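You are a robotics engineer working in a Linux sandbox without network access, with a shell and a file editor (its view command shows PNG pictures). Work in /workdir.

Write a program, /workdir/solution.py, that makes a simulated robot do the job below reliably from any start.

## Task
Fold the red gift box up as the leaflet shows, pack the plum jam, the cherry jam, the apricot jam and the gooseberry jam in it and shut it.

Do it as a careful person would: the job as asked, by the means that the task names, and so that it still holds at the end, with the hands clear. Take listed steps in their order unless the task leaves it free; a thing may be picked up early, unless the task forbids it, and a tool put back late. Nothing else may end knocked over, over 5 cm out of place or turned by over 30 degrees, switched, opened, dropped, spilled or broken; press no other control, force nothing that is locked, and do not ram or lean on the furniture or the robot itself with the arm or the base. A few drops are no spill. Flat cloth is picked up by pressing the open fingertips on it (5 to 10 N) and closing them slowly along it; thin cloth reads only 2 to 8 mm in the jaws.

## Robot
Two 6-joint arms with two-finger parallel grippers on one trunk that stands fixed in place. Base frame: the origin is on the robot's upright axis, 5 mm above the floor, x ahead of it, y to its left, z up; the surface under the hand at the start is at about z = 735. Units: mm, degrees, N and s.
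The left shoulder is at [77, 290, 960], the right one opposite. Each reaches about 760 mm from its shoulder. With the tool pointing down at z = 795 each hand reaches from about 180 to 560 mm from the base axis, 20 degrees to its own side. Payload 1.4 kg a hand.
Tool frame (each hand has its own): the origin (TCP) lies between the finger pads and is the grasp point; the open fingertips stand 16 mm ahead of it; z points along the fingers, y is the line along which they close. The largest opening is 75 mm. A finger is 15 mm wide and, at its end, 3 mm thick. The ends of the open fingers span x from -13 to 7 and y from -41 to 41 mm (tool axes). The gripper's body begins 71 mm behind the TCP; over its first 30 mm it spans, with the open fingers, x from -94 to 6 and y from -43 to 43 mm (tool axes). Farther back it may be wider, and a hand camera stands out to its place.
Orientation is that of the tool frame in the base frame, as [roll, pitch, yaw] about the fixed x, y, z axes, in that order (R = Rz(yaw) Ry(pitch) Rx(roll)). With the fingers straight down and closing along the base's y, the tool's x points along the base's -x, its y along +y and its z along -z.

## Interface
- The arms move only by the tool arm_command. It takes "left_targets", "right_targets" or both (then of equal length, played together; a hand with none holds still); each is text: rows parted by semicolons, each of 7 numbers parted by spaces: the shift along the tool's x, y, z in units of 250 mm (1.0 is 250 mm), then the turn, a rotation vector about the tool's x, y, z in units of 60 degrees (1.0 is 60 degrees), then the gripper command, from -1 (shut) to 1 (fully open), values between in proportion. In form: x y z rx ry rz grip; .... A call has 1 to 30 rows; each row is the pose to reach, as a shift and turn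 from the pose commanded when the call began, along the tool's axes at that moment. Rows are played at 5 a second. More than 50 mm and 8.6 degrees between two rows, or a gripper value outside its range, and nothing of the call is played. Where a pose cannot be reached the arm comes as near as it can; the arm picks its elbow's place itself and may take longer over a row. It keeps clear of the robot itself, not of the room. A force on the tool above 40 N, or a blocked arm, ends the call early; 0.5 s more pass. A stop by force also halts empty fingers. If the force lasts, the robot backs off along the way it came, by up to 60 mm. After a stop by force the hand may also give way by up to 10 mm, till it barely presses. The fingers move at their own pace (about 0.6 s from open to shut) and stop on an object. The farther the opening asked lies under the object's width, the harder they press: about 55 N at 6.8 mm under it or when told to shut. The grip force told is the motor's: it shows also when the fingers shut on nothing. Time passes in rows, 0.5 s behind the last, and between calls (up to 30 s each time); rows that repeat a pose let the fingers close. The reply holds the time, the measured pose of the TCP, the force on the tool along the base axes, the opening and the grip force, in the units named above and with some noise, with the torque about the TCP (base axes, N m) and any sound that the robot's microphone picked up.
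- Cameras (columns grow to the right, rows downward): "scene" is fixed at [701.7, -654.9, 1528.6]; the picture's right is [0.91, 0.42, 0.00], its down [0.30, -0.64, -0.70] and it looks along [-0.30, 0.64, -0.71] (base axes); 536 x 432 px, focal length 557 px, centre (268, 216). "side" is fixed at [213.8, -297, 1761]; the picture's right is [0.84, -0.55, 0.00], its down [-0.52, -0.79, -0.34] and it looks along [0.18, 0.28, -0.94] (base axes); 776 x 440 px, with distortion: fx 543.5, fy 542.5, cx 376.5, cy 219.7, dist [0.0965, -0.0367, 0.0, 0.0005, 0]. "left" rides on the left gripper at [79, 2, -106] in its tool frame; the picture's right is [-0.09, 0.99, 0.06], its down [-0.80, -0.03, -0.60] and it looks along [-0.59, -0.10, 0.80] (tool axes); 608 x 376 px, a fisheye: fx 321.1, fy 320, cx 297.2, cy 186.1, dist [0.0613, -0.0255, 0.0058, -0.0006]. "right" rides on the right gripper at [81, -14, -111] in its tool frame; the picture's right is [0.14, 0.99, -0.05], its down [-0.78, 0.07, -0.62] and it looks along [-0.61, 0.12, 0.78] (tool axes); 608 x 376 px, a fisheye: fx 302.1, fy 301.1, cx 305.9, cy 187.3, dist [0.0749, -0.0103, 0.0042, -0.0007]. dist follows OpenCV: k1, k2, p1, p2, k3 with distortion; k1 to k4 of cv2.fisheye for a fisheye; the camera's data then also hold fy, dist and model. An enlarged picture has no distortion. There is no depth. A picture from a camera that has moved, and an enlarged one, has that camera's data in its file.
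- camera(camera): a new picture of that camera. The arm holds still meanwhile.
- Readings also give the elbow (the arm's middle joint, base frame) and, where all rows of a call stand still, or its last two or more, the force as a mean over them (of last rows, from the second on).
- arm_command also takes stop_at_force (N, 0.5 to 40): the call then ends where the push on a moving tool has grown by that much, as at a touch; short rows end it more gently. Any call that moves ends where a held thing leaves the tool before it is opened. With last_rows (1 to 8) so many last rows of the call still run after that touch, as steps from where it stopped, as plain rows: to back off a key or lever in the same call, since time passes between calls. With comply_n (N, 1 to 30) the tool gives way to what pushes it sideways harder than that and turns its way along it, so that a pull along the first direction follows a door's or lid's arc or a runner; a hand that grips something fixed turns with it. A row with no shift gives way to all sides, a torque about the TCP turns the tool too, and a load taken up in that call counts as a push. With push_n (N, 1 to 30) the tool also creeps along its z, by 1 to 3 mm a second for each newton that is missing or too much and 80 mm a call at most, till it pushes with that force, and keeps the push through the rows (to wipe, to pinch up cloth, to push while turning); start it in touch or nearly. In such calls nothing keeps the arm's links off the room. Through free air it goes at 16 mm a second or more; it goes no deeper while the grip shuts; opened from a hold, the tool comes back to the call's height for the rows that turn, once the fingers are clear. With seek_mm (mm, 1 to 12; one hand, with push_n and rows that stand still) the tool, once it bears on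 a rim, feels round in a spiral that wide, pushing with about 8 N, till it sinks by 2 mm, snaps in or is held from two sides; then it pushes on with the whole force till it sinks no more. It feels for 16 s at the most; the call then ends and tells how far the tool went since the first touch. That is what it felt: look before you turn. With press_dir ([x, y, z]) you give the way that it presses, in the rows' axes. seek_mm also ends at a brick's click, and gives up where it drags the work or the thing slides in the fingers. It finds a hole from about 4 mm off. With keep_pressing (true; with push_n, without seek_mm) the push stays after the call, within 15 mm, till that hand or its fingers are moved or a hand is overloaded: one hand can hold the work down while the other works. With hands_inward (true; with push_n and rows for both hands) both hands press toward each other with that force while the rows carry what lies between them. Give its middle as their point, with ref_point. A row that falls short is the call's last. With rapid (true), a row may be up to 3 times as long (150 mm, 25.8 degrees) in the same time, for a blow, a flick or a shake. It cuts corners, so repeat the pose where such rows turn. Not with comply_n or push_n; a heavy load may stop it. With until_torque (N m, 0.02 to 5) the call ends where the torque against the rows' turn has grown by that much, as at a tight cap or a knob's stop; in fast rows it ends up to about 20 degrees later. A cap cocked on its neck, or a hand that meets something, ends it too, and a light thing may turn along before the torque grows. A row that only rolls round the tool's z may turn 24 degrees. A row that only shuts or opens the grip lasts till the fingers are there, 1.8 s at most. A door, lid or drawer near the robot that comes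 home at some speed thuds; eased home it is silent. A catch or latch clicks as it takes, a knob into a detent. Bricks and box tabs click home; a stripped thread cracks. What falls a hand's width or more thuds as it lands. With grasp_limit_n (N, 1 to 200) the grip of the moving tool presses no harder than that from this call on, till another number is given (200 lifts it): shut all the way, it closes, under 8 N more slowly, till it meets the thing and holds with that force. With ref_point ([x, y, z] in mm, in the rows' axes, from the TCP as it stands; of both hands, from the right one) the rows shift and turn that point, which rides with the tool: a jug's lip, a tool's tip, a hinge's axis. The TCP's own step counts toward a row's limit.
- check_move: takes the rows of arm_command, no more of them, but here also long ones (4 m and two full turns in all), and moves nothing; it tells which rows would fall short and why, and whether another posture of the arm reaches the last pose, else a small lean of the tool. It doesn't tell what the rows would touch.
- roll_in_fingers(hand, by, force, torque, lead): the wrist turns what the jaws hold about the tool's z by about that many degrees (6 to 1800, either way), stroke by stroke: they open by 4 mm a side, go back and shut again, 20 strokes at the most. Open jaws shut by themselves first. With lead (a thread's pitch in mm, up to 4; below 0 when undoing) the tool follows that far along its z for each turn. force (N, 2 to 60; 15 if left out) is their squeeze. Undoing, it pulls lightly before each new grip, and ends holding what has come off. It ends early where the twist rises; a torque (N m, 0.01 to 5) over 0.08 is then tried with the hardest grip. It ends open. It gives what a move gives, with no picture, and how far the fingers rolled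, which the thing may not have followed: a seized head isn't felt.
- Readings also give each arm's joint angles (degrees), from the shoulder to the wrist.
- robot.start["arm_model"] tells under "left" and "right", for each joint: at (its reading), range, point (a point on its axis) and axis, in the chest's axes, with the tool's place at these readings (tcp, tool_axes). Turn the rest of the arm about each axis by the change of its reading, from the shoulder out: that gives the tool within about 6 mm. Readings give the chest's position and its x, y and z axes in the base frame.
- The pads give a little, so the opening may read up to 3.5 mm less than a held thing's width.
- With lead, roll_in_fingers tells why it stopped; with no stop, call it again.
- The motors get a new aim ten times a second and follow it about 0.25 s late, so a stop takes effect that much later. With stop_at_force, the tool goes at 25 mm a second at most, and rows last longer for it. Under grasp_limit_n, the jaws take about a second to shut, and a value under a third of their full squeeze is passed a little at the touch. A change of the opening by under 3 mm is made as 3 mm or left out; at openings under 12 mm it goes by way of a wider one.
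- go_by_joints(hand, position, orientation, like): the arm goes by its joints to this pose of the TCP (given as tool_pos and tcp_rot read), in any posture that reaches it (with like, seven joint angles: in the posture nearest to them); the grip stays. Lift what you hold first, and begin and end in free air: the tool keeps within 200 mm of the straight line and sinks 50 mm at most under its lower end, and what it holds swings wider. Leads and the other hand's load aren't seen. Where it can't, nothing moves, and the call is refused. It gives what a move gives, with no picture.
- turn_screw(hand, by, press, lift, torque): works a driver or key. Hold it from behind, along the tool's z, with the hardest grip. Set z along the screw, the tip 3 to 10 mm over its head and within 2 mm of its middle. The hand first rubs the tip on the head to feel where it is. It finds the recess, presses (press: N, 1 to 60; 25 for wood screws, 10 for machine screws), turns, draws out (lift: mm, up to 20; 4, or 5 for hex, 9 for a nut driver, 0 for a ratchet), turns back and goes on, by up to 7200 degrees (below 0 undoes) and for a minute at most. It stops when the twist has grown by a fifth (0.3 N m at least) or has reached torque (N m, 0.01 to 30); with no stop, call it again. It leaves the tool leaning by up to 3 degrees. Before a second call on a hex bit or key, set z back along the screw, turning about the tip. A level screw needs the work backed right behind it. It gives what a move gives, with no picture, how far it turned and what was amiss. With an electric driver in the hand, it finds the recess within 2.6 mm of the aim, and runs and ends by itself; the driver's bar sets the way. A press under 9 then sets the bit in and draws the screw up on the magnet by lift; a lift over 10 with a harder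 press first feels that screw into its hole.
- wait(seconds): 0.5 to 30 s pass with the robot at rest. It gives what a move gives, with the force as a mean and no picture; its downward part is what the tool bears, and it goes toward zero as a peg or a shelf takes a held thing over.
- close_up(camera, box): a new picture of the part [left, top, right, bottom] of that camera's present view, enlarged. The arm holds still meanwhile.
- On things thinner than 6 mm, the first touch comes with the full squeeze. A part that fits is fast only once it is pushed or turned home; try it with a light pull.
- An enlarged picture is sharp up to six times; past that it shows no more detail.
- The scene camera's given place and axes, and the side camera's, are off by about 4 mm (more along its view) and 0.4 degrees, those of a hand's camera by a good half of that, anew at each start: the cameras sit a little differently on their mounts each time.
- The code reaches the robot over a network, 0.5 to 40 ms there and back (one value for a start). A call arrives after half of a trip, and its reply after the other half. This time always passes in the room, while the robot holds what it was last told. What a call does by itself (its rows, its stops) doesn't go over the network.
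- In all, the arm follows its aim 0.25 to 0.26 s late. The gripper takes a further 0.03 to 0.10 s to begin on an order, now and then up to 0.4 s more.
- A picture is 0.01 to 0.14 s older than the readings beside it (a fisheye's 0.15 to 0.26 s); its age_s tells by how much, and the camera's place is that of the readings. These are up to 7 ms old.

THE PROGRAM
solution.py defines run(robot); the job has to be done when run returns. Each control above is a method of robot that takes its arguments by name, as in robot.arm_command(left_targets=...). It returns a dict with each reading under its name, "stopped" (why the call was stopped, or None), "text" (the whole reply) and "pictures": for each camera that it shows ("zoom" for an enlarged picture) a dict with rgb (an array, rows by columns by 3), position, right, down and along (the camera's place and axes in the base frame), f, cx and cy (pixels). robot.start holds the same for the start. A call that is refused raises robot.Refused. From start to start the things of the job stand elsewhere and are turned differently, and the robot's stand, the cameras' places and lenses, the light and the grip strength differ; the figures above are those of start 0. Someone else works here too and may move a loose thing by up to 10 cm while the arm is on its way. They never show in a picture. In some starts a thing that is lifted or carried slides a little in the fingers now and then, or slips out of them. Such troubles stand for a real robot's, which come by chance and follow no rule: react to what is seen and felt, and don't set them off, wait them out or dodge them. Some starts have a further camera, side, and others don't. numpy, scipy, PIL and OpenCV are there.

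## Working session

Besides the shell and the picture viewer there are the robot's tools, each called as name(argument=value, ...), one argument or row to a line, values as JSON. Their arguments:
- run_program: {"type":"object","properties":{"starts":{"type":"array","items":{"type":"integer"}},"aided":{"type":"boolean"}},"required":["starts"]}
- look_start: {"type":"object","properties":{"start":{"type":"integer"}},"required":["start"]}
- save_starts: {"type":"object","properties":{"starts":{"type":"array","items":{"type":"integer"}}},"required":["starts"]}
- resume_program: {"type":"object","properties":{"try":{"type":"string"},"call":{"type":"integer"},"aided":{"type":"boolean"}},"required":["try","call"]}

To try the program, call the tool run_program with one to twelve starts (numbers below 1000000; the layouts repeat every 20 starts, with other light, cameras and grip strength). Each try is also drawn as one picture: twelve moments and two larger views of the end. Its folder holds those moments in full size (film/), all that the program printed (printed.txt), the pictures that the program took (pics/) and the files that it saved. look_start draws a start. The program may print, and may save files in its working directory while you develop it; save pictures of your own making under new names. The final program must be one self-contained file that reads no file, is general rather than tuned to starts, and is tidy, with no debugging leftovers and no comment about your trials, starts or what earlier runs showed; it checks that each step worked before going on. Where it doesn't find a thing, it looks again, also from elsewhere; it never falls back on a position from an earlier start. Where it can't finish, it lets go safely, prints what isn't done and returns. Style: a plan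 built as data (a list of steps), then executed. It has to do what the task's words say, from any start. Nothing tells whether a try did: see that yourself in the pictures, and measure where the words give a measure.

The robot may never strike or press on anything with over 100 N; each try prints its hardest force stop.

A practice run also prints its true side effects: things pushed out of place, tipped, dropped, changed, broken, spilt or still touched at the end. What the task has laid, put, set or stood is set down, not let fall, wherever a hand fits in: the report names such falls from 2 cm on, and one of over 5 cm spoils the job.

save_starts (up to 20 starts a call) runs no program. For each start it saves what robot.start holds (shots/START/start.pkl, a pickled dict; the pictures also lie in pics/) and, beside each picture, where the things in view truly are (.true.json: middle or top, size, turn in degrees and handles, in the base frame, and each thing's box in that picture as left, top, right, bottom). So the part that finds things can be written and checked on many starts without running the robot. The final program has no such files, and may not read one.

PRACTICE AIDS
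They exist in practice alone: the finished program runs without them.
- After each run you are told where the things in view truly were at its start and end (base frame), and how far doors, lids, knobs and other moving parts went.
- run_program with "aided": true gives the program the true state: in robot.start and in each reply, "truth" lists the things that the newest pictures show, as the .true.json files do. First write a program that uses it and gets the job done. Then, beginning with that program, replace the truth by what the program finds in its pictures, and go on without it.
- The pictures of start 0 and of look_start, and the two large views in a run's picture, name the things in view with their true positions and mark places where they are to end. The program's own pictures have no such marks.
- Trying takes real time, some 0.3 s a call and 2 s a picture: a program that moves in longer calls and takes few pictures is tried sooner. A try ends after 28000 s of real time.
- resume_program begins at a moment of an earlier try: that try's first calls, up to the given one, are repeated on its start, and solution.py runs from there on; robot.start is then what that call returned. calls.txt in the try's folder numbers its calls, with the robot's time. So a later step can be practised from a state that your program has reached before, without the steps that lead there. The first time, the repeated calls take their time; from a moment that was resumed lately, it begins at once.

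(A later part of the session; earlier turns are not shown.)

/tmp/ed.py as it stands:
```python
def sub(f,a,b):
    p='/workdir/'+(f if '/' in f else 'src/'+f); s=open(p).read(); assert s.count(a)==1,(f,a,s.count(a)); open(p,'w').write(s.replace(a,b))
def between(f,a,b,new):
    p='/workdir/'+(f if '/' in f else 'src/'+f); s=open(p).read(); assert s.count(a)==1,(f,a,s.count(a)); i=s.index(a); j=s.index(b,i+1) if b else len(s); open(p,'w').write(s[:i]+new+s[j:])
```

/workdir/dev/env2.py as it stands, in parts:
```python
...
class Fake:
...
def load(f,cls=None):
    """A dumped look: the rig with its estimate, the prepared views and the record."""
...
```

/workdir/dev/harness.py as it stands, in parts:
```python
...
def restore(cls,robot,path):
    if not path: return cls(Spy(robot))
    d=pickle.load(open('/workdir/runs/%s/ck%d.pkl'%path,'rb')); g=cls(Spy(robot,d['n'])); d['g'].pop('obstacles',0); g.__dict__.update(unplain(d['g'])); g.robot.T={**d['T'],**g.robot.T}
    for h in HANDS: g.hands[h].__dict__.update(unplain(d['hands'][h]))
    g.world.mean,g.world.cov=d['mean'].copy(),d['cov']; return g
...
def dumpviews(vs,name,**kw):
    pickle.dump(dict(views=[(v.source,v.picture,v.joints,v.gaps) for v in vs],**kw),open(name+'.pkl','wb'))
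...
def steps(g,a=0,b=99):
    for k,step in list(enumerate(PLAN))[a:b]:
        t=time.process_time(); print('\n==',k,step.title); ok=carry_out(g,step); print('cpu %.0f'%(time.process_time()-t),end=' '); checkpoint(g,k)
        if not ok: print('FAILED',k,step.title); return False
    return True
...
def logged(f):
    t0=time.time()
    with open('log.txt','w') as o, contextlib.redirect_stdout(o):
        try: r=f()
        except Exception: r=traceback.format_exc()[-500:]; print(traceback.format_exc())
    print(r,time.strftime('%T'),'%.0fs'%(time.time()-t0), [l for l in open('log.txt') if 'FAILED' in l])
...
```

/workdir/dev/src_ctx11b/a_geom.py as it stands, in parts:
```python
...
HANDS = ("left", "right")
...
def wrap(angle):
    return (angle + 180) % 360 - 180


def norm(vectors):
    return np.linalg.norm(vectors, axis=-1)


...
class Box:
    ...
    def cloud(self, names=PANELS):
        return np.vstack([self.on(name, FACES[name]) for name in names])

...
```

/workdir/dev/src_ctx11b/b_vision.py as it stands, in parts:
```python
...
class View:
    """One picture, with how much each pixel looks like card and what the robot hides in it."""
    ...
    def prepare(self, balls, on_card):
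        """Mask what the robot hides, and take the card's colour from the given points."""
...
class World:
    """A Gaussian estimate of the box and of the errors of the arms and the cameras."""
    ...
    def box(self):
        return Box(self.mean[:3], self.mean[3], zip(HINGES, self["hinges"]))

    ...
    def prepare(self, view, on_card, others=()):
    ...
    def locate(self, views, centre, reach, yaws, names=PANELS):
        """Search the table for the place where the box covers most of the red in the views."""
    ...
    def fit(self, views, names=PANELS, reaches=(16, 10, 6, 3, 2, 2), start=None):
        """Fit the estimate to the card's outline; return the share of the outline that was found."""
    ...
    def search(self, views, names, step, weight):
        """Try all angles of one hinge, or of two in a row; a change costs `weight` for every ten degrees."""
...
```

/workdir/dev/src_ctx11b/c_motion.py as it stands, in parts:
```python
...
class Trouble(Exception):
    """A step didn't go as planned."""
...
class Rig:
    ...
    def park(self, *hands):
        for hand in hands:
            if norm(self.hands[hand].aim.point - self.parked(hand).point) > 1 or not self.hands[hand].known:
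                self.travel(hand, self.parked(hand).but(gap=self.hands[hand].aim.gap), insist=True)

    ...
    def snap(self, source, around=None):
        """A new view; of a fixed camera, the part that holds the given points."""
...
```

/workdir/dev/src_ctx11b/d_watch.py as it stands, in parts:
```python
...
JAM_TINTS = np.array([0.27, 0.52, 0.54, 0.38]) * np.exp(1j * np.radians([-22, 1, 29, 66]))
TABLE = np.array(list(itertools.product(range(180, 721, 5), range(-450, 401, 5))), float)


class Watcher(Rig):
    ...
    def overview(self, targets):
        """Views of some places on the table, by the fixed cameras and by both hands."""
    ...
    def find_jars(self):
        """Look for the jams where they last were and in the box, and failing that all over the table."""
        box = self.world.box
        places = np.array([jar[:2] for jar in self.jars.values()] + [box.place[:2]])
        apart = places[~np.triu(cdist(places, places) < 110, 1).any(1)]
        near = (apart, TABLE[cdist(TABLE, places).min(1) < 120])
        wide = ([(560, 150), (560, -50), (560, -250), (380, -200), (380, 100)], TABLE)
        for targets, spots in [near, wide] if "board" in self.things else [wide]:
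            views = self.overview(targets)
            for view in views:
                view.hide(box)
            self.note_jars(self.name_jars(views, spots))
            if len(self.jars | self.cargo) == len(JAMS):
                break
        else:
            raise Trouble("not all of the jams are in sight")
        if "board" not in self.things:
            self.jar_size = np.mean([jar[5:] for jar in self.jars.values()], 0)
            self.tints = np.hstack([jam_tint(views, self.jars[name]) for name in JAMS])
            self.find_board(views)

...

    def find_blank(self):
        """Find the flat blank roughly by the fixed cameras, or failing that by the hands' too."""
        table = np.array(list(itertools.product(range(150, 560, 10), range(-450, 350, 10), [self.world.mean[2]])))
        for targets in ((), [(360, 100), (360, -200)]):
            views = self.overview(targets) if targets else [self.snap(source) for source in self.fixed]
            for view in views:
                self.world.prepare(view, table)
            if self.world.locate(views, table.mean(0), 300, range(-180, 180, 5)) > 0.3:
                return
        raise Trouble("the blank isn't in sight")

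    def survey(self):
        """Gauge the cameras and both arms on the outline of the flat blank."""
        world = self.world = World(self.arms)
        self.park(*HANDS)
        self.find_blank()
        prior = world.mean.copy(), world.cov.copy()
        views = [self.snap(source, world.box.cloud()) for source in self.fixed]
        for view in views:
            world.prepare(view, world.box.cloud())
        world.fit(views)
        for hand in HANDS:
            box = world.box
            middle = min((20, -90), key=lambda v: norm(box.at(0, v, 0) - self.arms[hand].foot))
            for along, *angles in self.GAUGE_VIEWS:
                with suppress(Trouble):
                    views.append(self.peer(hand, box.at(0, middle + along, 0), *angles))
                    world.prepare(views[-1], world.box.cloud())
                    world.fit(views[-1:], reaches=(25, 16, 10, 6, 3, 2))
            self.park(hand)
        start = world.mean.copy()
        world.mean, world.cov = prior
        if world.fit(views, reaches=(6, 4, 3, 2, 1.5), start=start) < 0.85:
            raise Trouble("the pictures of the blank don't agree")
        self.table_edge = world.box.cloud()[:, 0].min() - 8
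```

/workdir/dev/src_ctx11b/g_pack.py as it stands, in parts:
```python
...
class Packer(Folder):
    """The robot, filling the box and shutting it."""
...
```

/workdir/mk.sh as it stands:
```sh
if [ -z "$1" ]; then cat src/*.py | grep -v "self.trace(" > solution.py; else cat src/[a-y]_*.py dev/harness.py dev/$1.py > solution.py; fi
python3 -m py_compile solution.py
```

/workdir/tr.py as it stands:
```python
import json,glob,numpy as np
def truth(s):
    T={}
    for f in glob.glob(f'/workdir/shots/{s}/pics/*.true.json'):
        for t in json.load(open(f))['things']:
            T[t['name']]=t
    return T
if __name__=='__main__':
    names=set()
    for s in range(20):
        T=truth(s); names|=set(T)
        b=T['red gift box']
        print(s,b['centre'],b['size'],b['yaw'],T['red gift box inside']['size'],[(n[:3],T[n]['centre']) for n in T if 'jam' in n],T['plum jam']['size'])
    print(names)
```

View /workdir/dev/ends_088.png

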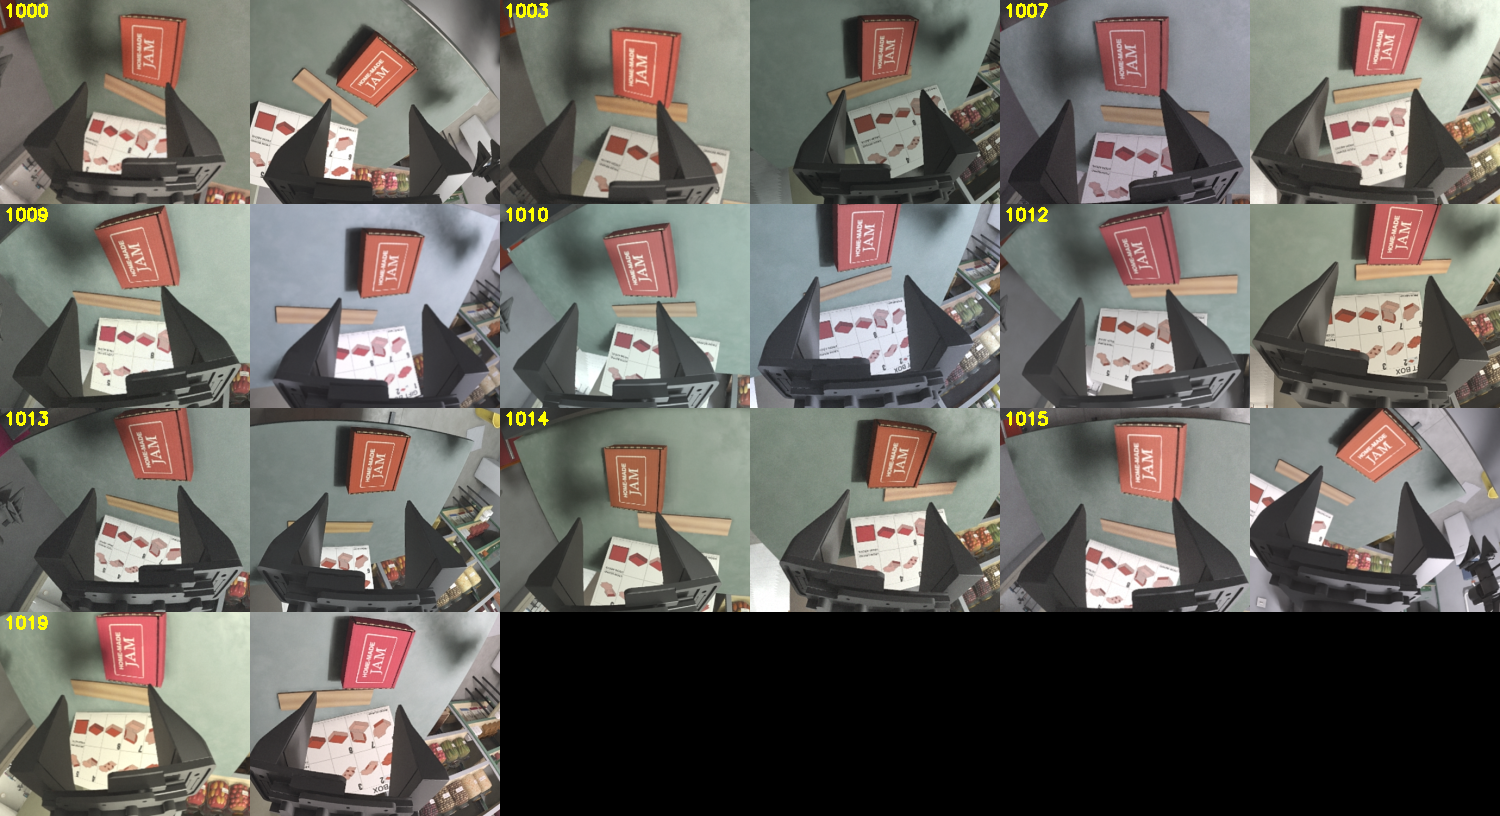

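```bash
cd /workdir && cat > dev/x22.py <<'E'
def run(robot):
    g=restore(J,robot,None); fit=World.fit; n=[0]
    def f2(w,views,**k):
        m,c=w.mean.copy(),w.cov.copy(); r=fit(w,views,**k); print(views[-1].source[0],'%.2f'%r,end=' ')
        if 'start' in k: dumpviews(views,'survey%d'%n[0],prior=(m,c),start=k['start'],got=w.mean.copy(),T=g.robot.T); n[0]+=1; print(w.mean[:4])
        return r
    World.fit=f2
    def f():
        for _ in range(2):
            try: g.survey()
            except Trouble as t: print(t)
    logged(f)
E
sh mk.sh x22; sed -n '/^class World/,/def locate/p' src/b_vision.py
```

```text
class World:
    """A Gaussian estimate of the box and of the errors of the arms and the cameras."""

    SPREAD = {
        "box": [20, 20, 8, 6],
        "hinges": [0.05] * len(HINGES),
        "scene": [4, 4, 7, 0.4, 0.4, 0.4],
        "side": [4, 4, 7, 0.4, 0.4, 0.4],
        **{hand: [1.5, 1.5, 2, 0.25, 0.25, 0.25] for hand in HANDS},
        **{hand + " joints": [0.3, 0.3, 0.3, 2.5, 2.5, 2.5] for hand in HANDS},
        **{hand + " foot": [15, 15, 15, 0.6, 0.6, 0.3] for hand in HANDS},
    }
    PLAY = 0.13
    SAG = np.array([0, 0, 0, 0.33, 0.33, 0.33])  # degrees per N m that the motors don't see

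    def __init__(self, arms):
        self.arms = arms
        ends = np.cumsum([len(spread) for spread in self.SPREAD.values()])
        self.slot = {name: np.arange(end - len(self.SPREAD[name]), end) for name, end in zip(self.SPREAD, ends)}
        self.slot.update(zip(HINGES, self.slot["hinges"]))
        self.mean = np.zeros(ends[-1])
        self.mean[2] = ROUGH_TABLE_HEIGHT
        info = np.diag(np.concatenate(list(self.SPREAD.values())) ** -2.0)
        for hand in HANDS:  # an arm's errors nearly cancel at the fingers
            frames = self.frames(hand, np.zeros(6))
            moves = self.arm_moves(hand, frames)
            shifts = (moves[:, :3] + np.cross(moves[:, 3:], frames.tcp)) / 4
            info += shifts @ shifts.T
        self.cov = np.linalg.inv(info)

    def __getitem__(self, name):
        return self.mean[self.slot[name]]

    @property
    def box(self):
        return Box(self.mean[:3], self.mean[3], zip(HINGES, self["hinges"]))

    @contextmanager
    def supposing(self, pose):
        """Plan as if the box stood elsewhere."""
        real = self.mean
        self.mean = np.r_[pose[:2], real[2], pose[2], real[4:]]
        try:
            yield self.box
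        finally:
            self.mean = real

    def forget(self, index, value, spread):
        self.cov[index, :] = self.cov[:, index] = 0
        self.cov[index, index] = spread**2
        self.mean[index] = value

    def expect(self, **angles):
        self.mean[[self.slot[name] for name in angles]] = list(angles.values())

    def loosen(self, shift, bend):
        """Keep what is known of the robot; the box may have been shifted and bent by about so much."""
        spread = np.full(len(self.mean), 0.01)
        spread[[0, 1, 3]], spread[self.slot["hinges"]] = (shift, shift, shift / 3), bend
        spread[[self.slot[name] for name in HINGES if name.endswith(("ear", "wing"))]] = 0.01  # rarely in the outline
        self.cov = np.diag(spread**2)
        for name in SQUARED if self.box.locked else ():
            self.forget(self.slot[name], 89.5, 0.01)

    def joint_error(self, hand, q):
        return self[hand + " joints"] + self.SAG * self.arms[hand].weight_torque(q)

    def frames(self, hand, q):
        """Where an arm truly is when its joints read so."""
        arm, (shift, tilt) = self.arms[hand], self[hand + " foot"].reshape(2, 3)
        tcp, tool, axes, points, wrist = arm.forward(q + self.joint_error(hand, q))
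        tilt = turn(tilt, 1)
        shift = shift + arm.foot - tilt @ arm.foot
        return Frames(tilt @ tcp + shift, tilt @ tool, axes @ tilt.T, points @ tilt.T + shift, tilt @ wrist)

    def joints_for(self, hand, tcp, tool):
        arm, (shift, tilt) = self.arms[hand], self[hand + " foot"].reshape(2, 3)
        back = turn(tilt, -1)
        q = arm.inverse(back @ (tcp - shift - arm.foot) + arm.foot, back @ tool)
        return q - self.joint_error(hand, q)

    def arm_moves(self, hand, frames):
        """How each unknown would move a hand."""
        moves = np.zeros((len(self.mean), 6))
        moves[self.slot[hand + " joints"]] = [twist(*line) for line in zip(frames.axes, frames.points)]
        moves[self.slot[hand + " foot"]] = free_moves(np.eye(3), frames.points[0])
        return moves

    def place_camera(self, view):
        """Put the view's camera where it truly is; return how each unknown would move it."""
        camera = view.camera = Camera(view.picture)
        moves, joints = np.zeros((len(self.mean), 6)), np.zeros((6, 6))
        if view.source in HANDS:
            q = view.joints[view.source]
            read, true = self.arms[view.source].forward(q), self.frames(view.source, q + view.play)
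            change = true.tool @ read.tool.T
            camera.place, camera.axes = true.tcp + change @ (camera.place - read.tcp), change @ camera.axes
            moves = self.arm_moves(view.source, true)
            joints = moves[self.slot[view.source + " joints"]]
        mount = self[view.source]
        camera.place = camera.place + camera.axes @ mount[:3]
        camera.axes = camera.axes @ turn(mount[3:], 1)
        moves[self.slot[view.source]] = free_moves(camera.axes, camera.place)
        return moves, joints

    def prepare(self, view, on_card, others=()):
        balls, view.own_hand = [MAST, *others], []
        for hand, arm in self.arms.items():
            q, gap = view.joints[hand], view.gaps[hand]
            if hand != view.source:
                balls.append(arm_balls(self.frames(hand, q), gap))
                continue
            frames, finger = arm.forward(q), FINGER_HULL + [0, gap / 2, 0]
            rail = np.array([[x, y, z] for x, z in ((7, -56), (7, -120)) for y in (-55, -25, 0, 25, 55)])
            view.own_hand = [Camera(view.picture).project(hull @ frames.tool.T + frames.tcp)
                             for hull in (finger, finger * [1, -1, 1], rail)]
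        self.place_camera(view)
        view.prepare(np.vstack(balls), on_card)

    def locate(self, views, centre, reach, yaws, names=PANELS):
```

run_program(
  starts=[1014,517],
  aided=true,
)

```text
start 1014: the program ran to its end; ended at 110 s after 76 calls; force stops 0; side effects: none; picture: runs/089_start1014/film.png
truly, at the start (base frame, mm): red gift box middle [258.0, 101.0, 735.0], turned 176.0 degrees; plum jam middle [521.0, 6.0, 763.0], turned 99.0 degrees; red gift box inside top [257.0, 99.0, 737.0], turned 176.0 degrees; cherry jam middle [492.0, 224.0, 763.0], turned 63.0 degrees; apricot jam middle [514.0, 139.0, 763.0], turned -86.0 degrees; gooseberry jam middle [504.0, 81.0, 763.0], turned -111.0 degrees; red gift box back wall middle [250.0, -1.0, 735.0], turned to -0.0 degrees (shut 90.0, open 0.0); red gift box lid middle [243.0, -98.0, 735.0], turned to 0.0 degrees (shut 90.0, open 0.0); red gift box inner wall middle [269.0, 260.0, 735.0], turned to -0.0 degrees (shut 90.0, open 0.0); red gift box left back ear middle [367.0, -9.0, 735.0], turned to 0.0 degrees (shut 90.0, open 0.0); red gift box left lid wing middle [349.0, -108.0, 735.0], turned to 0.0 degrees (shut 90.0, open 0.0); red gift box wall top middle [267.0, 232.0, 735.0], turned to -0.0 degrees (shut 90.0, open 0.0); red gift box left front ear middle [382.0, 195.0, 735.0], turned to -0.0 degrees (shut 90.0, open 0.0); red gift box front wall middle [265.0, 203.0, 735.0], turned to -0.0 degrees (shut 90.0, open 0.0); red gift box right back ear middle [134.0, 8.0, 735.0], turned to 0.0 degrees (shut 90.0, open 0.0); red gift box right lid wing middle [137.0, -93.0, 735.0], turned to 0.0 degrees (shut 90.0, open 0.0)
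truly, at the end (base frame, mm): red gift box middle [258.0, 101.0, 735.0], turned 176.0 degrees; plum jam middle [521.0, 6.0, 763.0], turned 99.0 degrees; red gift box inside top [257.0, 99.0, 737.0], turned 176.0 degrees; cherry jam middle [492.0, 224.0, 763.0], turned 63.0 degrees; apricot jam middle [514.0, 139.0, 763.0], turned -86.0 degrees; gooseberry jam middle [504.0, 81.0, 763.0], turned -111.0 degrees; red gift box inner wall middle [269.0, 260.0, 735.0], turned to -0.0 degrees (shut 90.0, open 0.0); red gift box wall top middle [267.0, 232.0, 735.0], turned to -0.0 degrees (shut 90.0, open 0.0); red gift box front wall middle [265.0, 203.0, 735.0], turned to -0.0 degrees (shut 90.0, open 0.0); red gift box lid flap middle [237.0, -190.0, 735.0], turned to 0.0 degrees (shut 90.0, open 0.0); red gift box left front ear middle [382.0, 195.0, 735.0], turned to -0.0 degrees (shut 90.0, open 0.0); red gift box right front ear middle [148.0, 212.0, 735.0], turned to -0.0 degrees (shut 90.0, open 0.0); red gift box left lid wing middle [349.0, -108.0, 735.0], turned to 0.0 degrees (shut 90.0, open 0.0); red gift box lid middle [243.0, -98.0, 735.0], turned to 0.0 degrees (shut 90.0, open 0.0); red gift box left side middle [374.0, 93.0, 735.0], turned to 0.0 degrees (shut 90.0, open 0.0); red gift box right side middle [141.0, 110.0, 735.0], turned to 0.0 degrees (shut 90.0, open 0.0)
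truly, parts that move: red gift box back wall turns from 90 (shut) to 0 (open) degrees: -0 at the start, -0 to -0 on the way, -0 at the end; red gift box lid turns from 90 (shut) to 0 (open) degrees: 0 at the start, 0 to 0 on the way, 0 at the end; red gift box inner wall turns from 90 (shut) to 0 (open) degrees: -0 at the start, -0 to -0 on the way, -0 at the end; red gift box left back ear turns from 90 (shut) to 0 (open) degrees: 0 at the start, 0 to 0 on the way, 0 at the end; red gift box left lid wing turns from 90 (shut) to 0 (open) degrees: 0 at the start, 0 to 0 on the way, 0 at the end; red gift box wall top turns from 90 (shut) to 0 (open) degrees: -0 at the start, -0 to -0 on the way, -0 at the end; red gift box left front ear turns from 90 (shut) to 0 (open) degrees: -0 at the start, -0 to -0 on the way, -0 at the end; red gift box front wall turns from 90 (shut) to 0 (open) degrees: -0 at the start, -0 to -0 on the way, -0 at the end
None 01:51:00 68s []

start 517: the program ran to its end; ended at 114 s after 73 calls; force stops 0; side effects: none; picture: runs/089_start517/film.png
truly, at the start (base frame, mm): red gift box middle [267.0, -5.0, 747.0], turned 175.0 degrees; plum jam middle [469.0, -108.0, 775.0], turned -30.0 degrees; red gift box inside top [267.0, -7.0, 749.0], turned 175.0 degrees; cherry jam middle [484.0, -193.0, 775.0], turned 9.0 degrees; apricot jam middle [485.0, -245.0, 775.0], turned 151.0 degrees; gooseberry jam middle [509.0, -343.0, 775.0], turned -170.0 degrees; red gift box lid flap middle [243.0, -296.0, 747.0], turned to 0.0 degrees (shut 90.0, open 0.0); red gift box left lid wing middle [356.0, -216.0, 747.0], turned to 0.0 degrees (shut 90.0, open 0.0); red gift box front wall middle [275.0, 97.0, 747.0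], turned to -0.0 degrees (shut 90.0, open 0.0); red gift box back wall middle [258.0, -107.0, 747.0], turned to -0.0 degrees (shut 90.0, open 0.0); red gift box right side middle [150.0, 4.0, 747.0], turned to 0.0 degrees (shut 90.0, open 0.0); red gift box left side middle [383.0, -15.0, 747.0], turned to 0.0 degrees (shut 90.0, open 0.0); red gift box lid middle [250.0, -204.0, 747.0], turned to 0.0 degrees (shut 90.0, open 0.0); red gift box wall top middle [278.0, 125.0, 747.0], turned to -0.0 degrees (shut 90.0, open 0.0); red gift box right front ear middle [159.0, 106.0, 747.0], turned to -0.0 degrees (shut 90.0, open 0.0); red gift box left front ear middle [392.0, 87.0, 747.0], turned to -0.0 degrees (shut 90.0, open 0.0)
truly, at the end (base frame, mm): red gift box middle [267.0, -5.0, 747.0], turned 175.0 degrees; plum jam middle [469.0, -108.0, 775.0], turned -30.0 degrees; red gift box inside top [267.0, -7.0, 749.0], turned 175.0 degrees; cherry jam middle [484.0, -193.0, 775.0], turned 9.0 degrees; apricot jam middle [485.0, -245.0, 775.0], turned 151.0 degrees; gooseberry jam middle [509.0, -343.0, 775.0], turned -170.0 degrees; red gift box lid flap middle [243.0, -296.0, 747.0], turned to 0.0 degrees (shut 90.0, open 0.0); red gift box left lid wing middle [356.0, -216.0, 747.0], turned to 0.0 degrees (shut 90.0, open 0.0); red gift box lid middle [250.0, -204.0, 747.0], turned to 0.0 degrees (shut 90.0, open 0.0); red gift box right lid wing middle [144.0, -198.0, 747.0], turned to 0.0 degrees (shut 90.0, open 0.0); red gift box inner wall middle [280.0, 154.0, 747.0], turned to -0.0 degrees (shut 90.0, open 0.0); jam board middle [493.0, -210.0, 750.0], turned 102.0 degrees; red gift box wall top middle [278.0, 125.0, 747.0], turned to -0.0 degrees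 (shut 90.0, open 0.0); red gift box left back ear middle [375.0, -116.0, 747.0], turned to 0.0 degrees (shut 90.0, open 0.0); red gift box back wall middle [258.0, -107.0, 747.0], turned to -0.0 degrees (shut 90.0, open 0.0); red gift box front wall middle [275.0, 97.0, 747.0], turned to -0.0 degrees (shut 90.0, open 0.0)
truly, parts that move: red gift box lid flap turns from 90 (shut) to 0 (open) degrees: 0 at the start, 0 to 0 on the way, 0 at the end; red gift box left lid wing turns from 90 (shut) to 0 (open) degrees: 0 at the start, 0 to 0 on the way, 0 at the end; red gift box front wall turns from 90 (shut) to 0 (open) degrees: -0 at the start, -0 to -0 on the way, -0 at the end; red gift box back wall turns from 90 (shut) to 0 (open) degrees: -0 at the start, -0 to -0 on the way, -0 at the end; red gift box right side turns from 90 (shut) to 0 (open) degrees: 0 at the start, 0 to 0 on the way, 0 at the end; red gift box left side turns from 90 (shut) to 0 (open) degrees: 0 at the start, 0 to 0 on the way, 0 at the end; red gift box lid turns from 90 (shut) to 0 (open) degrees: 0 at the start, 0 to 0 on the way, 0 at the end; red gift box wall top turns from 90 (shut) to 0 (open) degrees: -0 at the start, -0 to -0 on the way, -0 at the end
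None 01:50:57 65s []
```

```bash
cd /workdir && cat runs/089_*/log.txt
```

```text
s 0.43 l 0.27 l 0.53 l 0.55 l 0.31 l 0.45 r 0.38 r 0.54 r 0.67 r 0.54 r 0.57 r 0.48 [240.6 -36.4 741.8 173.1]
the pictures of the blank don't agree
s 0.43 l 0.27 l 0.59 l 0.58 l 0.33 l 0.45 r 0.40 r 0.53 r 0.58 r 0.55 r 0.58 r 0.49 [241.4 -36.  741.9 173. ]
the pictures of the blank don't agree
s 1.00 l 0.99 l 0.99 l 1.00 l 0.83 l 1.00 r 1.00 r 0.99 r 1.00 r 1.00 r 1.00 r 0.98 [267.7  -3.9 747.1  -4.9]
bias [0.7 1.1 0.1 0.1]
 box=267,-5,-5
s 0.38 l 0.36 l 0.34 l 0.29 l 0.14 l 0.12 r 0.63 r 0.46 r 0.53 r 0.54 r 0.43 [ 248.1 -143.2  746.8  172. ]
the pictures of the blank don't agree
```

```bash
cd /workdir && sed -n '/def locate/,/def search/p' src/b_vision.py; ls runs/088_start1014/pics | head -30 | tr '\n' ' '; cat runs/088_start1014/pics/*3_scene.json | head -c 500
```

```text
    def locate(self, views, centre, reach, yaws, names=PANELS):
        """Search the table for the place where the box covers most of the red in the views."""
        cell, storey = 5, 12
        shape = Box(NONE, 0, self.box.angles).cloud(names)[::2]
        count = round(reach / cell)
        half = count + int(norm(shape[:, :2]).max() / cell) + 2
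        grid = cell * np.stack(np.meshgrid(*[np.arange(-half, half + 1)] * 2, [0], indexing="ij"), -1)[:, :, 0]
        levels = np.round(shape[:, 2] / storey).astype(int)
        votes = {level: sum(view.votes(grid + [*centre[:2], self.mean[2] + storey * level]) for view in views)
                 for level in set(levels)}
        best = []
        for yaw in yaws:
            cells = np.round(shape @ turn(Z, yaw).T / cell).astype(int) + half - count
            score = sum(votes[level][i:i + 2 * count + 1, j:j + 2 * count + 1]
                        for (i, j, _), level in zip(cells, levels))
            shift = cell * (np.array(np.unravel_index(score.argmax(), score.shape)) - count)
            best.append((score.max() / len(shape), *(centre[:2] + shift), wrap(yaw)))
        score, *pose = max(best)
        for index, value, spread in zip((0, 1, 3), pose, (15, 15, 5)):
            self.forget(index, value, spread)
        return score

    def fit(self, views, names=PANELS, reaches=(16, 10, 6, 3, 2, 2), start=None):
        """Fit the estimate to the card's outline; return the share of the outline that was found."""
        size = len(self.mean)
        prior = np.r_[self.mean, np.zeros(6 * len(views))]
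        prior_info = np.diag(np.r_[np.zeros(size), np.full(6 * len(views), self.PLAY**-2)])
        prior_info[:size, :size] = np.linalg.inv(self.cov)
        state = np.concatenate([self.mean if start is None else start] + [view.play for view in views])
        self.mean = state[:size]
        for k, view in enumerate(views):
            view.play = state[size + 6 * k:size + 6 * k + 6]
        for reach in reaches:
            info, pull, box, close = prior_info.copy(), prior_info @ (prior - state), self.box, []
            for k, view in enumerate(views):
                moves = np.zeros((len(state), 6))
                moves[:size], moves[size + 6 * k:size + 6 * k + 6] = (-m for m in self.place_camera(view))
                moves[:3, :3], moves[3] = np.eye(3), twist(Z, box.place)
                moves[self.slot["hinges"]] = [twist(*box.hinge(name)) for name in HINGES]
                panel, points, way, miss, scale = view.outline_matches(box, names, reach)
                close += list(abs(miss) < np.maximum(1.5, 2 * scale))
                here = view.camera.project(points)
                slope = np.stack([np.sum((view.camera.project(points + e) - here) * way, 1) for e in (X, Y, Z)], 1)
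                rows = np.c_[slope, np.cross(points, slope)] @ moves.T
                for name in HINGES:
                    rows[:, self.slot[name]] *= np.isin(panel, borne_by([name])[0])
                noise = np.hypot(0.5, scale * max(0.4, reach / 4))
                weight = np.nan_to_num(1 / (1 + (miss / noise) ** 2) / (2 * np.hypot(0.4, scale * reach / 6)) ** 2)
                info += rows.T @ (rows * weight[:, None])
                pull += rows.T @ np.nan_to_num(miss * weight)
            state += np.linalg.solve(info, pull)
        self.cov = np.linalg.inv(info)[:size, :size]
        for view in views:
            self.place_camera(view)
        return np.sum(close) / max(len(close), 60)

    def search(self, views, names, step, weight):
000_left.json 000_left.png 000_right.json 000_right.png 000_scene.json 000_scene.png 000_side.json 000_side.png 006_scene.json 006_scene.png 007_side.json 007_side.png 008_zoom.json 008_zoom.png 009_zoom.json 009_zoom.png 012_left.json 012_left.png 016_left.json 016_left.png 020_left.json 020_left.png 024_left.json 024_left.png 027_left.json 027_left.png 032_right.json 032_right.png 036_right.json 036_right.png cat: 'runs/088_start1014/pics/*3_scene.json': No such file or directory
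```

```bash
cd /workdir && cat > dev/an77.py <<'E'
exec(open('/workdir/dev/env2.py').read())
from multiprocessing import Pool
def one(r):
    fs=sorted(glob.glob(r+'/jars*.pkl'))
    if not fs or int(fs[0][-8:-4])>150: return ''
    d=pickle.load(open(fs[0],'rb')); s=int(re.search(r'start(\d+)',r)[1]); true=d['mean'][[0,1,3]]; out=r[-13:]
    fixed=[]
    for n in ('scene','side'):
        f=[x for x in sorted(glob.glob(r+'/pics/0*_%s.png'%n)) if '000_' not in x]
        if f:
            import json; p=json.load(open(r+'/pics/000_%s.json'%n)); p['rgb']=cv2.imread(f[0])[...,::-1].copy(); v=d['views'][0]; fixed.append((n,p,v[2],v[3]))
    hv=[v for v in d['views'] if v[0] in HANDS]
    def pick(h): return [v for v in hv if v[0]==h][-2:]
    for vs in (fixed,fixed[:1],fixed+pick('left')+pick('right'),fixed[:1]+pick('left')+pick('right')):
        g=Packer(Fake(s%20)); w=g.world
        table = np.array(list(itertools.product(range(150, 560, 10), range(-450, 350, 10), [w.mean[2]])))
        views=[View(*v) for v in vs]
        for v in views: w.prepare(v,table)
        sc=w.locate(views,table.mean(0),300,range(-180,180,5)); e=w.box.pose-true; yaw=w.box.yaw
        sc2=w.locate(views,table.mean(0),300,yaw+np.arange(40,325,5))
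        out+=' | %d %.2f/%.2f %3d %4d'%(len(vs),sc,sc2,norm(e[:2]),wrap(e[2]))
    return out+'\n'
print(''.join(Pool(8).map(one,sorted(glob.glob('/workdir/runs/08[018]_*')))))
E
python3 dev/an77.py
```

```text
s/080_start23 | 2 1.26/1.20   6   -1 | 1 0.35/0.34  12   -1 | 6 3.40/3.26  12   -1 | 5 2.58/2.46  30   -1
s/080_start25 | 2 1.87/1.74   0    0 | 1 0.92/0.87   0    0 | 6 4.01/3.85  15    0 | 5 3.14/3.02  19    0
s/080_start28 | 2 1.18/1.09   5    0 | 1 0.29/0.25   5    0 | 6 3.52/3.32   4    0 | 5 2.61/2.48   4    0
s/080_start30 | 2 1.79/1.70   2    0 | 1 0.95/0.90   2    0 | 6 3.93/3.81  11    0 | 5 3.10/3.02  11    0
s/080_start32 | 2 1.74/1.68   4    0 | 1 0.92/0.88   4    0 | 6 3.77/3.63   9    0 | 5 2.95/2.86   4    0
s/080_start33 | 2 1.87/1.79   2    0 | 1 0.96/0.93   6    0 | 6 3.82/3.71   2    0 | 5 2.93/2.85   9    0
s/080_start34 | 2 1.51/1.47   4    0 | 1 0.89/0.85  14    0 | 6 3.26/3.19   2    0 | 5 2.63/2.57  15    0
s/080_start39 | 2 1.09/1.07   8    0 | 1 0.29/0.28 131  159 | 6 3.40/3.37   8    0 | 5 2.57/2.56  18    0
/081_start501 | 2 1.81/1.73   5   -1 | 1 0.94/0.88   5   -1 | 6 3.71/3.59  10   -1 | 5 2.87/2.79  30   -1
/081_start502 | 2 0.97/0.92   5    0 | 1 0.08/0.08 129  179 | 6 3.39/3.29   5    0 | 5 2.53/2.49  11    4
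/081_start504 | 2 1.14/1.11  13    2 | 1 0.38/0.37 138  177 | 6 3.18/3.13  11    2 | 5 2.41/2.40  10    2
/081_start506 | 2 1.82/1.68   4    0 | 1 0.94/0.87   4    0 | 6 3.93/3.74   4    0 | 5 3.05/2.93   4    0
/081_start511 | 2 1.76/1.68  13    0 | 1 0.94/0.89  13    0 | 6 4.13/3.97  13    0 | 5 3.31/3.19  13    0
/081_start516 | 2 1.64/1.54   6    1 | 1 0.77/0.72  23    1 | 6 3.88/3.69  23    1 | 5 3.04/2.89  28    1
/081_start517 | 2 0.84/0.83   8    0 | 1 0.12/0.12 110   29 | 6 2.52/2.51  19    0 | 5 1.82/1.80 121  169
/081_start518 | 2 1.71/1.59   5    1 | 1 0.84/0.78  26    1 | 6 4.04/3.85   5    1 | 5 3.16/3.01   8    1
088_start1000 | 2 1.56/1.47   4   -1 | 1 0.64/0.61  12   -1 | 6 3.96/3.84   1   -1 | 5 3.07/2.99  16   -1
088_start1003 | 2 1.79/1.70   7   -1 | 1 0.90/0.85  17   -1 | 6 4.11/3.91  16   -1 | 5 3.26/3.12  16   -1
088_start1007 | 2 1.79/1.73   9   -1 | 1 0.96/0.92   9   -1 | 6 4.04/3.95   3   -1 | 5 3.19/3.15   3   -1
088_start1009 | 2 0.87/0.84   6    1 | 1 0.09/0.09 205 -113 | 6 2.98/2.89  10    1 | 5 2.19/2.15   4   -3
088_start1010 | 2 1.78/1.72   2    0 | 1 0.97/0.92  21    0 | 6 3.75/3.69   3    0 | 5 2.92/2.89   3    0
088_start1012 | 2 0.99/0.94   6    0 | 1 0.15/0.15   9    5 | 6 2.83/2.72   6    0 | 5 2.01/1.95  26    0
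088_start1013 | 2 1.88/1.78   1    0 | 1 0.96/0.90   1    0 | 6 4.08/3.92   5    0 | 5 3.13/3.05   5    0
088_start1014 | 2 0.65/0.65 140  173 | 1 0.04/0.04  38  -76 | 6 2.74/2.73   3   -1 | 5 2.15/2.14  14   -1
088_start1015 | 2 1.69/1.62   4   -1 | 1 0.87/0.82  14   -1 | 6 3.79/3.65  15   -1 | 5 2.99/2.85  15   -1
088_start1019 | 2 1.29/1.22   4    0 | 1 0.36/0.36   2    0 | 6 3.51/3.39   2    0 | 5 2.57/2.52   2    0
```

```bash
cd /workdir && python3 -c "
import cv2,numpy as np
a=cv2.imread('runs/088_start1014/pics/006_scene.png');b=cv2.imread('runs/088_start1014/pics/007_side.png')
cv2.imwrite('/tmp/m.png',np.hstack([cv2.resize(x,(int(x.shape[1]*300/x.shape[0]),300)) for x in (a,b)]))"; sed -n '/^class View/,/def silhouette/p' src/b_vision.py; grep -n "def votes" -A10 src/b_vision.py
```

```text
class View:
    """One picture, with how much each pixel looks like card and what the robot hides in it."""

    COARSE = 4

    def __init__(self, source, picture, joints, gaps):
        self.source, self.picture, self.joints, self.gaps = source, picture, dict(joints), dict(gaps)
        self.rgb = cv2.GaussianBlur(picture["rgb"].astype(np.float32), (0, 0), 0.7)
        red, green = self.rgb[..., 0], self.rgb[..., 1]
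        self.redness = (red - green) / np.clip(1.6 * (red + green - 48), 30, red + green + 8)  # shadows look pale
        self.camera = Camera(picture)
        self.rays = self.depth = self.card = self.ballot = self.scale = self.own_hand = None
        self.play, self.spread = np.zeros(6), {}

    def prepare(self, balls, on_card):
        """Mask what the robot hides, and take the card's colour from the given points."""
        camera = self.camera
        grid = np.stack(np.meshgrid(*(np.arange(0, n + self.COARSE, self.COARSE) for n in camera.size)), -1)
        rays = self.rays = camera.rays(grid)
        to_balls = balls[:, :3] - camera.place
        along = rays @ to_balls.T
        hit = (norm(to_balls) ** 2 - along**2 < (balls[:, 3] + 7) ** 2) & (along > 0)
        depth = np.where(hit, along - balls[:, 3], 1e4).min(-1)
        walls = (SHELF + [[-4], [4]] - camera.place) / (rays[..., None, :] + 1e-9)
        enter, leave = walls.min(-2).max(-1), walls.max(-2).min(-1)
        depth = np.where((enter < leave) & (enter > 0), np.minimum(enter, depth), depth).astype(np.float32)
        for hull in self.own_hand:
            cv2.fillConvexPoly(depth, cv2.convexHull(np.round(hull / self.COARSE).astype(np.int32)), 0)
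        self.depth = cv2.erode(depth, np.ones((5, 5), np.uint8))
        seen = sample(self.redness, camera.project(on_card))[self.shows(on_card)]
        level = np.median(seen[seen > 0.16]) if np.sum(seen > 0.16) > 10 else 0.3
        self.card = self.redness / level
        distance = np.median(norm(on_card - camera.place))
        self.scale = camera.focal[0] / distance
        clear = (self.depth > distance).repeat(self.COARSE, 0).repeat(self.COARSE, 1)
        self.ballot = np.clip(4 * self.card - 2.4, -1, 1) * clear[:camera.size[1], :camera.size[0]]

    def hide(self, box):
        self.depth = np.minimum(self.depth, box.hit(self.camera.place, self.rays) + 10)

    def shows(self, points, pixels=None):
        pixels = self.camera.project(points) if pixels is None else pixels
        inside = np.all((pixels > 3) & (pixels < self.camera.size - 4), -1)
        return inside & (sample(self.depth, pixels / self.COARSE, 0, 0) > norm(points - self.camera.place))

    def votes(self, points):
        """1 where the picture shows card at a point, -1 where it shows none, 0 where it can't tell."""
        pixels = self.camera.project(points)
        return sample(self.ballot, pixels, 0) * self.shows(points, pixels)

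    def rim(self, points, outward, normal):
        """Rim points moved onto the face that is seen, their pixels, and the outward way there."""
        facing = np.sum((self.camera.place - points) * normal, -1, keepdims=True)
        points = points + HALF_CARD * np.sign(facing) * normal
        pixels = self.camera.project(points)
        way = unit(self.camera.project(points + np.cross(normal, outward)) - pixels)[..., ::-1] * [1, -1]
        way *= np.sign(np.sum((self.camera.project(points + outward) - pixels) * way, -1, keepdims=True))
        return points, pixels, way

    def silhouette(self, box, names=PANELS):
52:    def votes(self, points):
53-        """1 where the picture shows card at a point, -1 where it shows none, 0 where it can't tell."""
54-        pixels = self.camera.project(points)
55-        return sample(self.ballot, pixels, 0) * self.shows(points, pixels)
56-
57-    def rim(self, points, outward, normal):
58-        """Rim points moved onto the face that is seen, their pixels, and the outward way there."""
59-        facing = np.sum((self.camera.place - points) * normal, -1, keepdims=True)
60-        points = points + HALF_CARD * np.sign(facing) * normal
61-        pixels = self.camera.project(points)
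62-        way = unit(self.camera.project(points + np.cross(normal, outward)) - pixels)[..., ::-1] * [1, -1]
```

View /tmp/m.png

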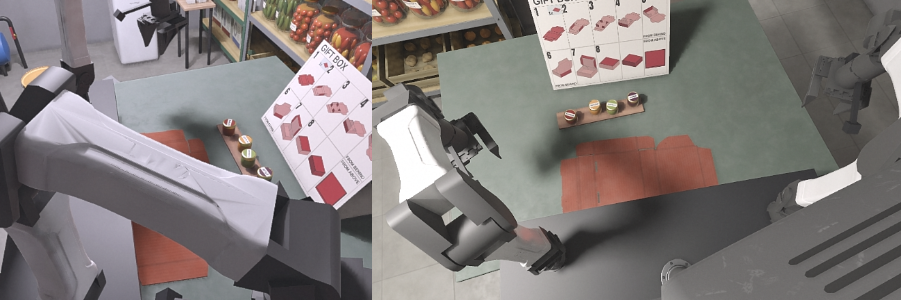

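```bash
cd /workdir && for d in shots/*; do ls $d/pics | grep -q side || echo noside $d; done; ls shots | wc -l; cat > dev/an77.py <<'E'
exec(open('/workdir/dev/env2.py').read())
from multiprocessing import Pool
import json
def one(r):
    fs=sorted(glob.glob(r+'/jars*.pkl'))
    if not fs or int(fs[0][-8:-4])>150: return ''
    d=pickle.load(open(fs[0],'rb')); s=int(re.search(r'start(\d+)',r)[1]); true=d['mean'][[0,1,3]]; out=r[-13:]
    fixed=[]
    for n in ('scene','side'):
        f=[x for x in sorted(glob.glob(r+'/pics/0*_%s.png'%n)) if '000_' not in x]
        p=json.load(open(r+'/pics/000_%s.json'%n)); p['rgb']=cv2.imread(f[0])[...,::-1].copy(); v=d['views'][0]; fixed.append((n,p,v[2],v[3]))
    hv=[v for v in d['views'] if v[0] in HANDS]
    def pick(h): return [v for v in hv if v[0]==h][-2:]
    t=time.time()
    for vs in (fixed+pick('left')+pick('right'),fixed[:1]+pick('left')+pick('right')):
        g=Packer(Fake(s%20)); found=[]
        table = np.array(list(itertools.product(range(150, 560, 10), range(-450, 350, 10), [g.world.mean[2]])))
        views=[View(*v) for v in vs]
        for yaws in np.arange(-45,315,5).reshape(4,-1):
            w=World(g.arms)
            for v in views: w.prepare(v,table)
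            w.locate(views,table.mean(0),300,yaws)
            found.append((w.fit(views,reaches=(25,25,16,10,6,3,2)),w))
        found.sort(key=first,reverse=True); e=found[0][1].box.pose-true
        out+=' | %d %s %3d %4d z%.0f'%(len(vs),'/'.join('%.2f'%a for a,_ in found),norm(e[:2]),wrap(e[2]),found[0][1].mean[2]-d['mean'][2])
    return out+' %.0fs\n'%(time.time()-t)
print(''.join(Pool(4).map(one,sorted(glob.glob('/workdir/runs/08[018]_*')))))
E
OMP_NUM_THREADS=1 python3 dev/an77.py
```

```text
40
s/080_start23 | 6 1.00/0.36/0.09/0.07   1    0 z0 | 5 1.00/0.36/0.08/0.07   0    0 z1 5s
s/080_start25 | 6 0.99/0.36/0.09/0.07   1    0 z0 | 5 0.99/0.34/0.09/0.07   2    0 z0 5s
s/080_start28 | 6 1.00/0.32/0.10/0.07   2    0 z-1 | 5 1.00/0.34/0.10/0.10   3    0 z-0 5s
s/080_start30 | 6 1.00/0.41/0.12/0.11   2    0 z-0 | 5 1.00/0.38/0.12/0.12   2    0 z0 5s
s/080_start32 | 6 0.99/0.43/0.12/0.11   2    0 z0 | 5 0.99/0.40/0.12/0.10   1    0 z1 5s
s/080_start33 | 6 1.00/0.37/0.11/0.09   1    0 z-0 | 5 1.00/0.36/0.10/0.10   1    0 z0 5s
s/080_start34 | 6 1.00/0.44/0.07/0.05   2    0 z1 | 5 0.93/0.52/0.07/0.05   4    0 z2 5s
s/080_start39 | 6 1.00/0.45/0.08/0.06   2    0 z0 | 5 1.00/0.38/0.10/0.07   2    0 z1 5s
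/081_start501 | 6 0.99/0.41/0.10/0.08   2    0 z-1 | 5 0.99/0.43/0.10/0.08   3    0 z-0 5s
/081_start502 | 6 1.00/0.37/0.09/0.08   1    0 z-1 | 5 0.99/0.36/0.08/0.07   0    0 z-1 5s
/081_start504 | 6 1.00/0.45/0.16/0.11   1    0 z1 | 5 1.00/0.47/0.15/0.10   2    0 z2 5s
/081_start506 | 6 1.00/0.33/0.07/0.06   1    0 z0 | 5 1.00/0.32/0.07/0.06   1    0 z2 5s
/081_start511 | 6 1.00/0.42/0.16/0.15   0    0 z0 | 5 1.00/0.40/0.16/0.14   0    0 z1 5s
/081_start516 | 6 1.00/0.34/0.07/0.06   3    0 z-0 | 5 1.00/0.32/0.09/0.06   3    0 z-1 5s
/081_start517 | 6 1.00/0.54/0.11/0.10   3    0 z1 | 5 1.00/0.45/0.11/0.10   4    0 z2 5s
/081_start518 | 6 1.00/0.34/0.07/0.06   3    0 z-1 | 5 1.00/0.35/0.09/0.07   3    0 z-1 5s
088_start1000 | 6 1.00/0.43/0.13/0.12   1    0 z1 | 5 1.00/0.42/0.13/0.13   1    0 z1 5s
088_start1003 | 6 1.00/0.36/0.09/0.07   2    0 z-0 | 5 1.00/0.35/0.09/0.07   3    0 z1 5s
088_start1007 | 6 1.00/0.41/0.09/0.07   1    0 z0 | 5 1.00/0.43/0.09/0.08   1    0 z1 5s
088_start1009 | 6 1.00/1.00/0.35/0.34   1    0 z0 | 5 1.00/1.00/0.35/0.33   1    0 z1 5s
088_start1010 | 6 1.00/0.40/0.11/0.11   2    0 z-0 | 5 1.00/0.39/0.11/0.09   2    0 z0 5s
088_start1012 | 6 0.99/0.40/0.13/0.11   2    0 z1 | 5 0.99/0.48/0.14/0.11   3    0 z2 5s
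088_start1013 | 6 1.00/0.35/0.09/0.09   1    0 z0 | 5 1.00/0.34/0.10/0.08   1    0 z1 5s
088_start1014 | 6 1.00/0.50/0.09/0.07   1    0 z0 | 5 1.00/0.52/0.10/0.08   0    0 z1 4s
088_start1015 | 6 1.00/0.33/0.06/0.06   0    0 z0 | 5 1.00/0.34/0.06/0.05   1    0 z1 3s
088_start1019 | 6 1.00/0.40/0.09/0.09   0    0 z-0 | 5 1.00/0.38/0.11/0.09   0    0 z-1 2s
```

```bash
cd /workdir && python3 - <<'E'
exec(open('/workdir/ed.py').read())
f='src/d_watch.py'
between(f,'    def find_blank(self):','        views = [self.snap(source, world.box.cloud())','''    def find_blank(self):
        """Find the flat blank roughly; its outline tells which way round it lies."""
        table = np.array(list(itertools.product(range(150, 560, 10), range(-450, 350, 10), [self.world.mean[2]])))
        for targets in (LOOKOUTS[-2:], LOOKOUTS):
            views, found = [self.snap(source) for source in self.fixed] + self.overview(targets), []
            for yaws in np.arange(-45, 315, 5).reshape(4, -1):
                world = World(self.arms)
                for view in views:
                    world.prepare(view, table)
                world.locate(views, table.mean(0), 300, yaws)
                found.append((world.fit(views, reaches=(25, 25, 16, 10, 6, 3, 2)), world))
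            share, world = max(found, key=first)
            if share > 0.7:
                return world
        raise Trouble("the blank isn't in sight")

    def survey(self):
        """Gauge the cameras and both arms on the outline of the flat blank."""
        self.world = World(self.arms)
        self.park(*HANDS)
        world = self.world = self.find_blank()
''')
between(f,'        start = world.mean.copy()\n','            raise Trouble("the pictures of the blank','''        rough = world.mean
        world = self.world = World(self.arms)
        world.mean[[0, 1, 3]] = rough[[0, 1, 3]]
        if world.fit(views, reaches=(6, 4, 3, 2, 1.5), start=rough) < 0.85:
''')
sub(f,'''        wide = ([(560, 150), (560, -50), (560, -250), (380, -200), (380, 100)], TABLE)
''','''        wide = (LOOKOUTS, TABLE)
''')
sub(f,'''range(-450, 401, 5))), float)
''','''range(-450, 401, 5))), float)
LOOKOUTS = [(560, 150), (560, -50), (560, -250), (380, -200), (380, 100)]  # views of these cover all of it
''')
E
sed -n '/def survey/,$p' src/d_watch.py
cat > dev/x23.py <<'E'
def run(robot):
    g=restore(J,robot,None); del g.fixed['side']; logged(lambda: steps(g))
E
sh mk.sh x23
```

```text
    def survey(self):
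        """Gauge the cameras and both arms on the outline of the flat blank."""
        self.world = World(self.arms)
        self.park(*HANDS)
        world = self.world = self.find_blank()
        views = [self.snap(source, world.box.cloud()) for source in self.fixed]
        for view in views:
            world.prepare(view, world.box.cloud())
        world.fit(views)
        for hand in HANDS:
            box = world.box
            middle = min((20, -90), key=lambda v: norm(box.at(0, v, 0) - self.arms[hand].foot))
            for along, *angles in self.GAUGE_VIEWS:
                with suppress(Trouble):
                    views.append(self.peer(hand, box.at(0, middle + along, 0), *angles))
                    world.prepare(views[-1], world.box.cloud())
                    world.fit(views[-1:], reaches=(25, 16, 10, 6, 3, 2))
            self.park(hand)
        rough = world.mean
        world = self.world = World(self.arms)
        world.mean[[0, 1, 3]] = rough[[0, 1, 3]]
        if world.fit(views, reaches=(6, 4, 3, 2, 1.5), start=rough) < 0.85:
            raise Trouble("the pictures of the blank don't agree")
        self.table_edge = world.box.cloud()[:, 0].min() - 8
```

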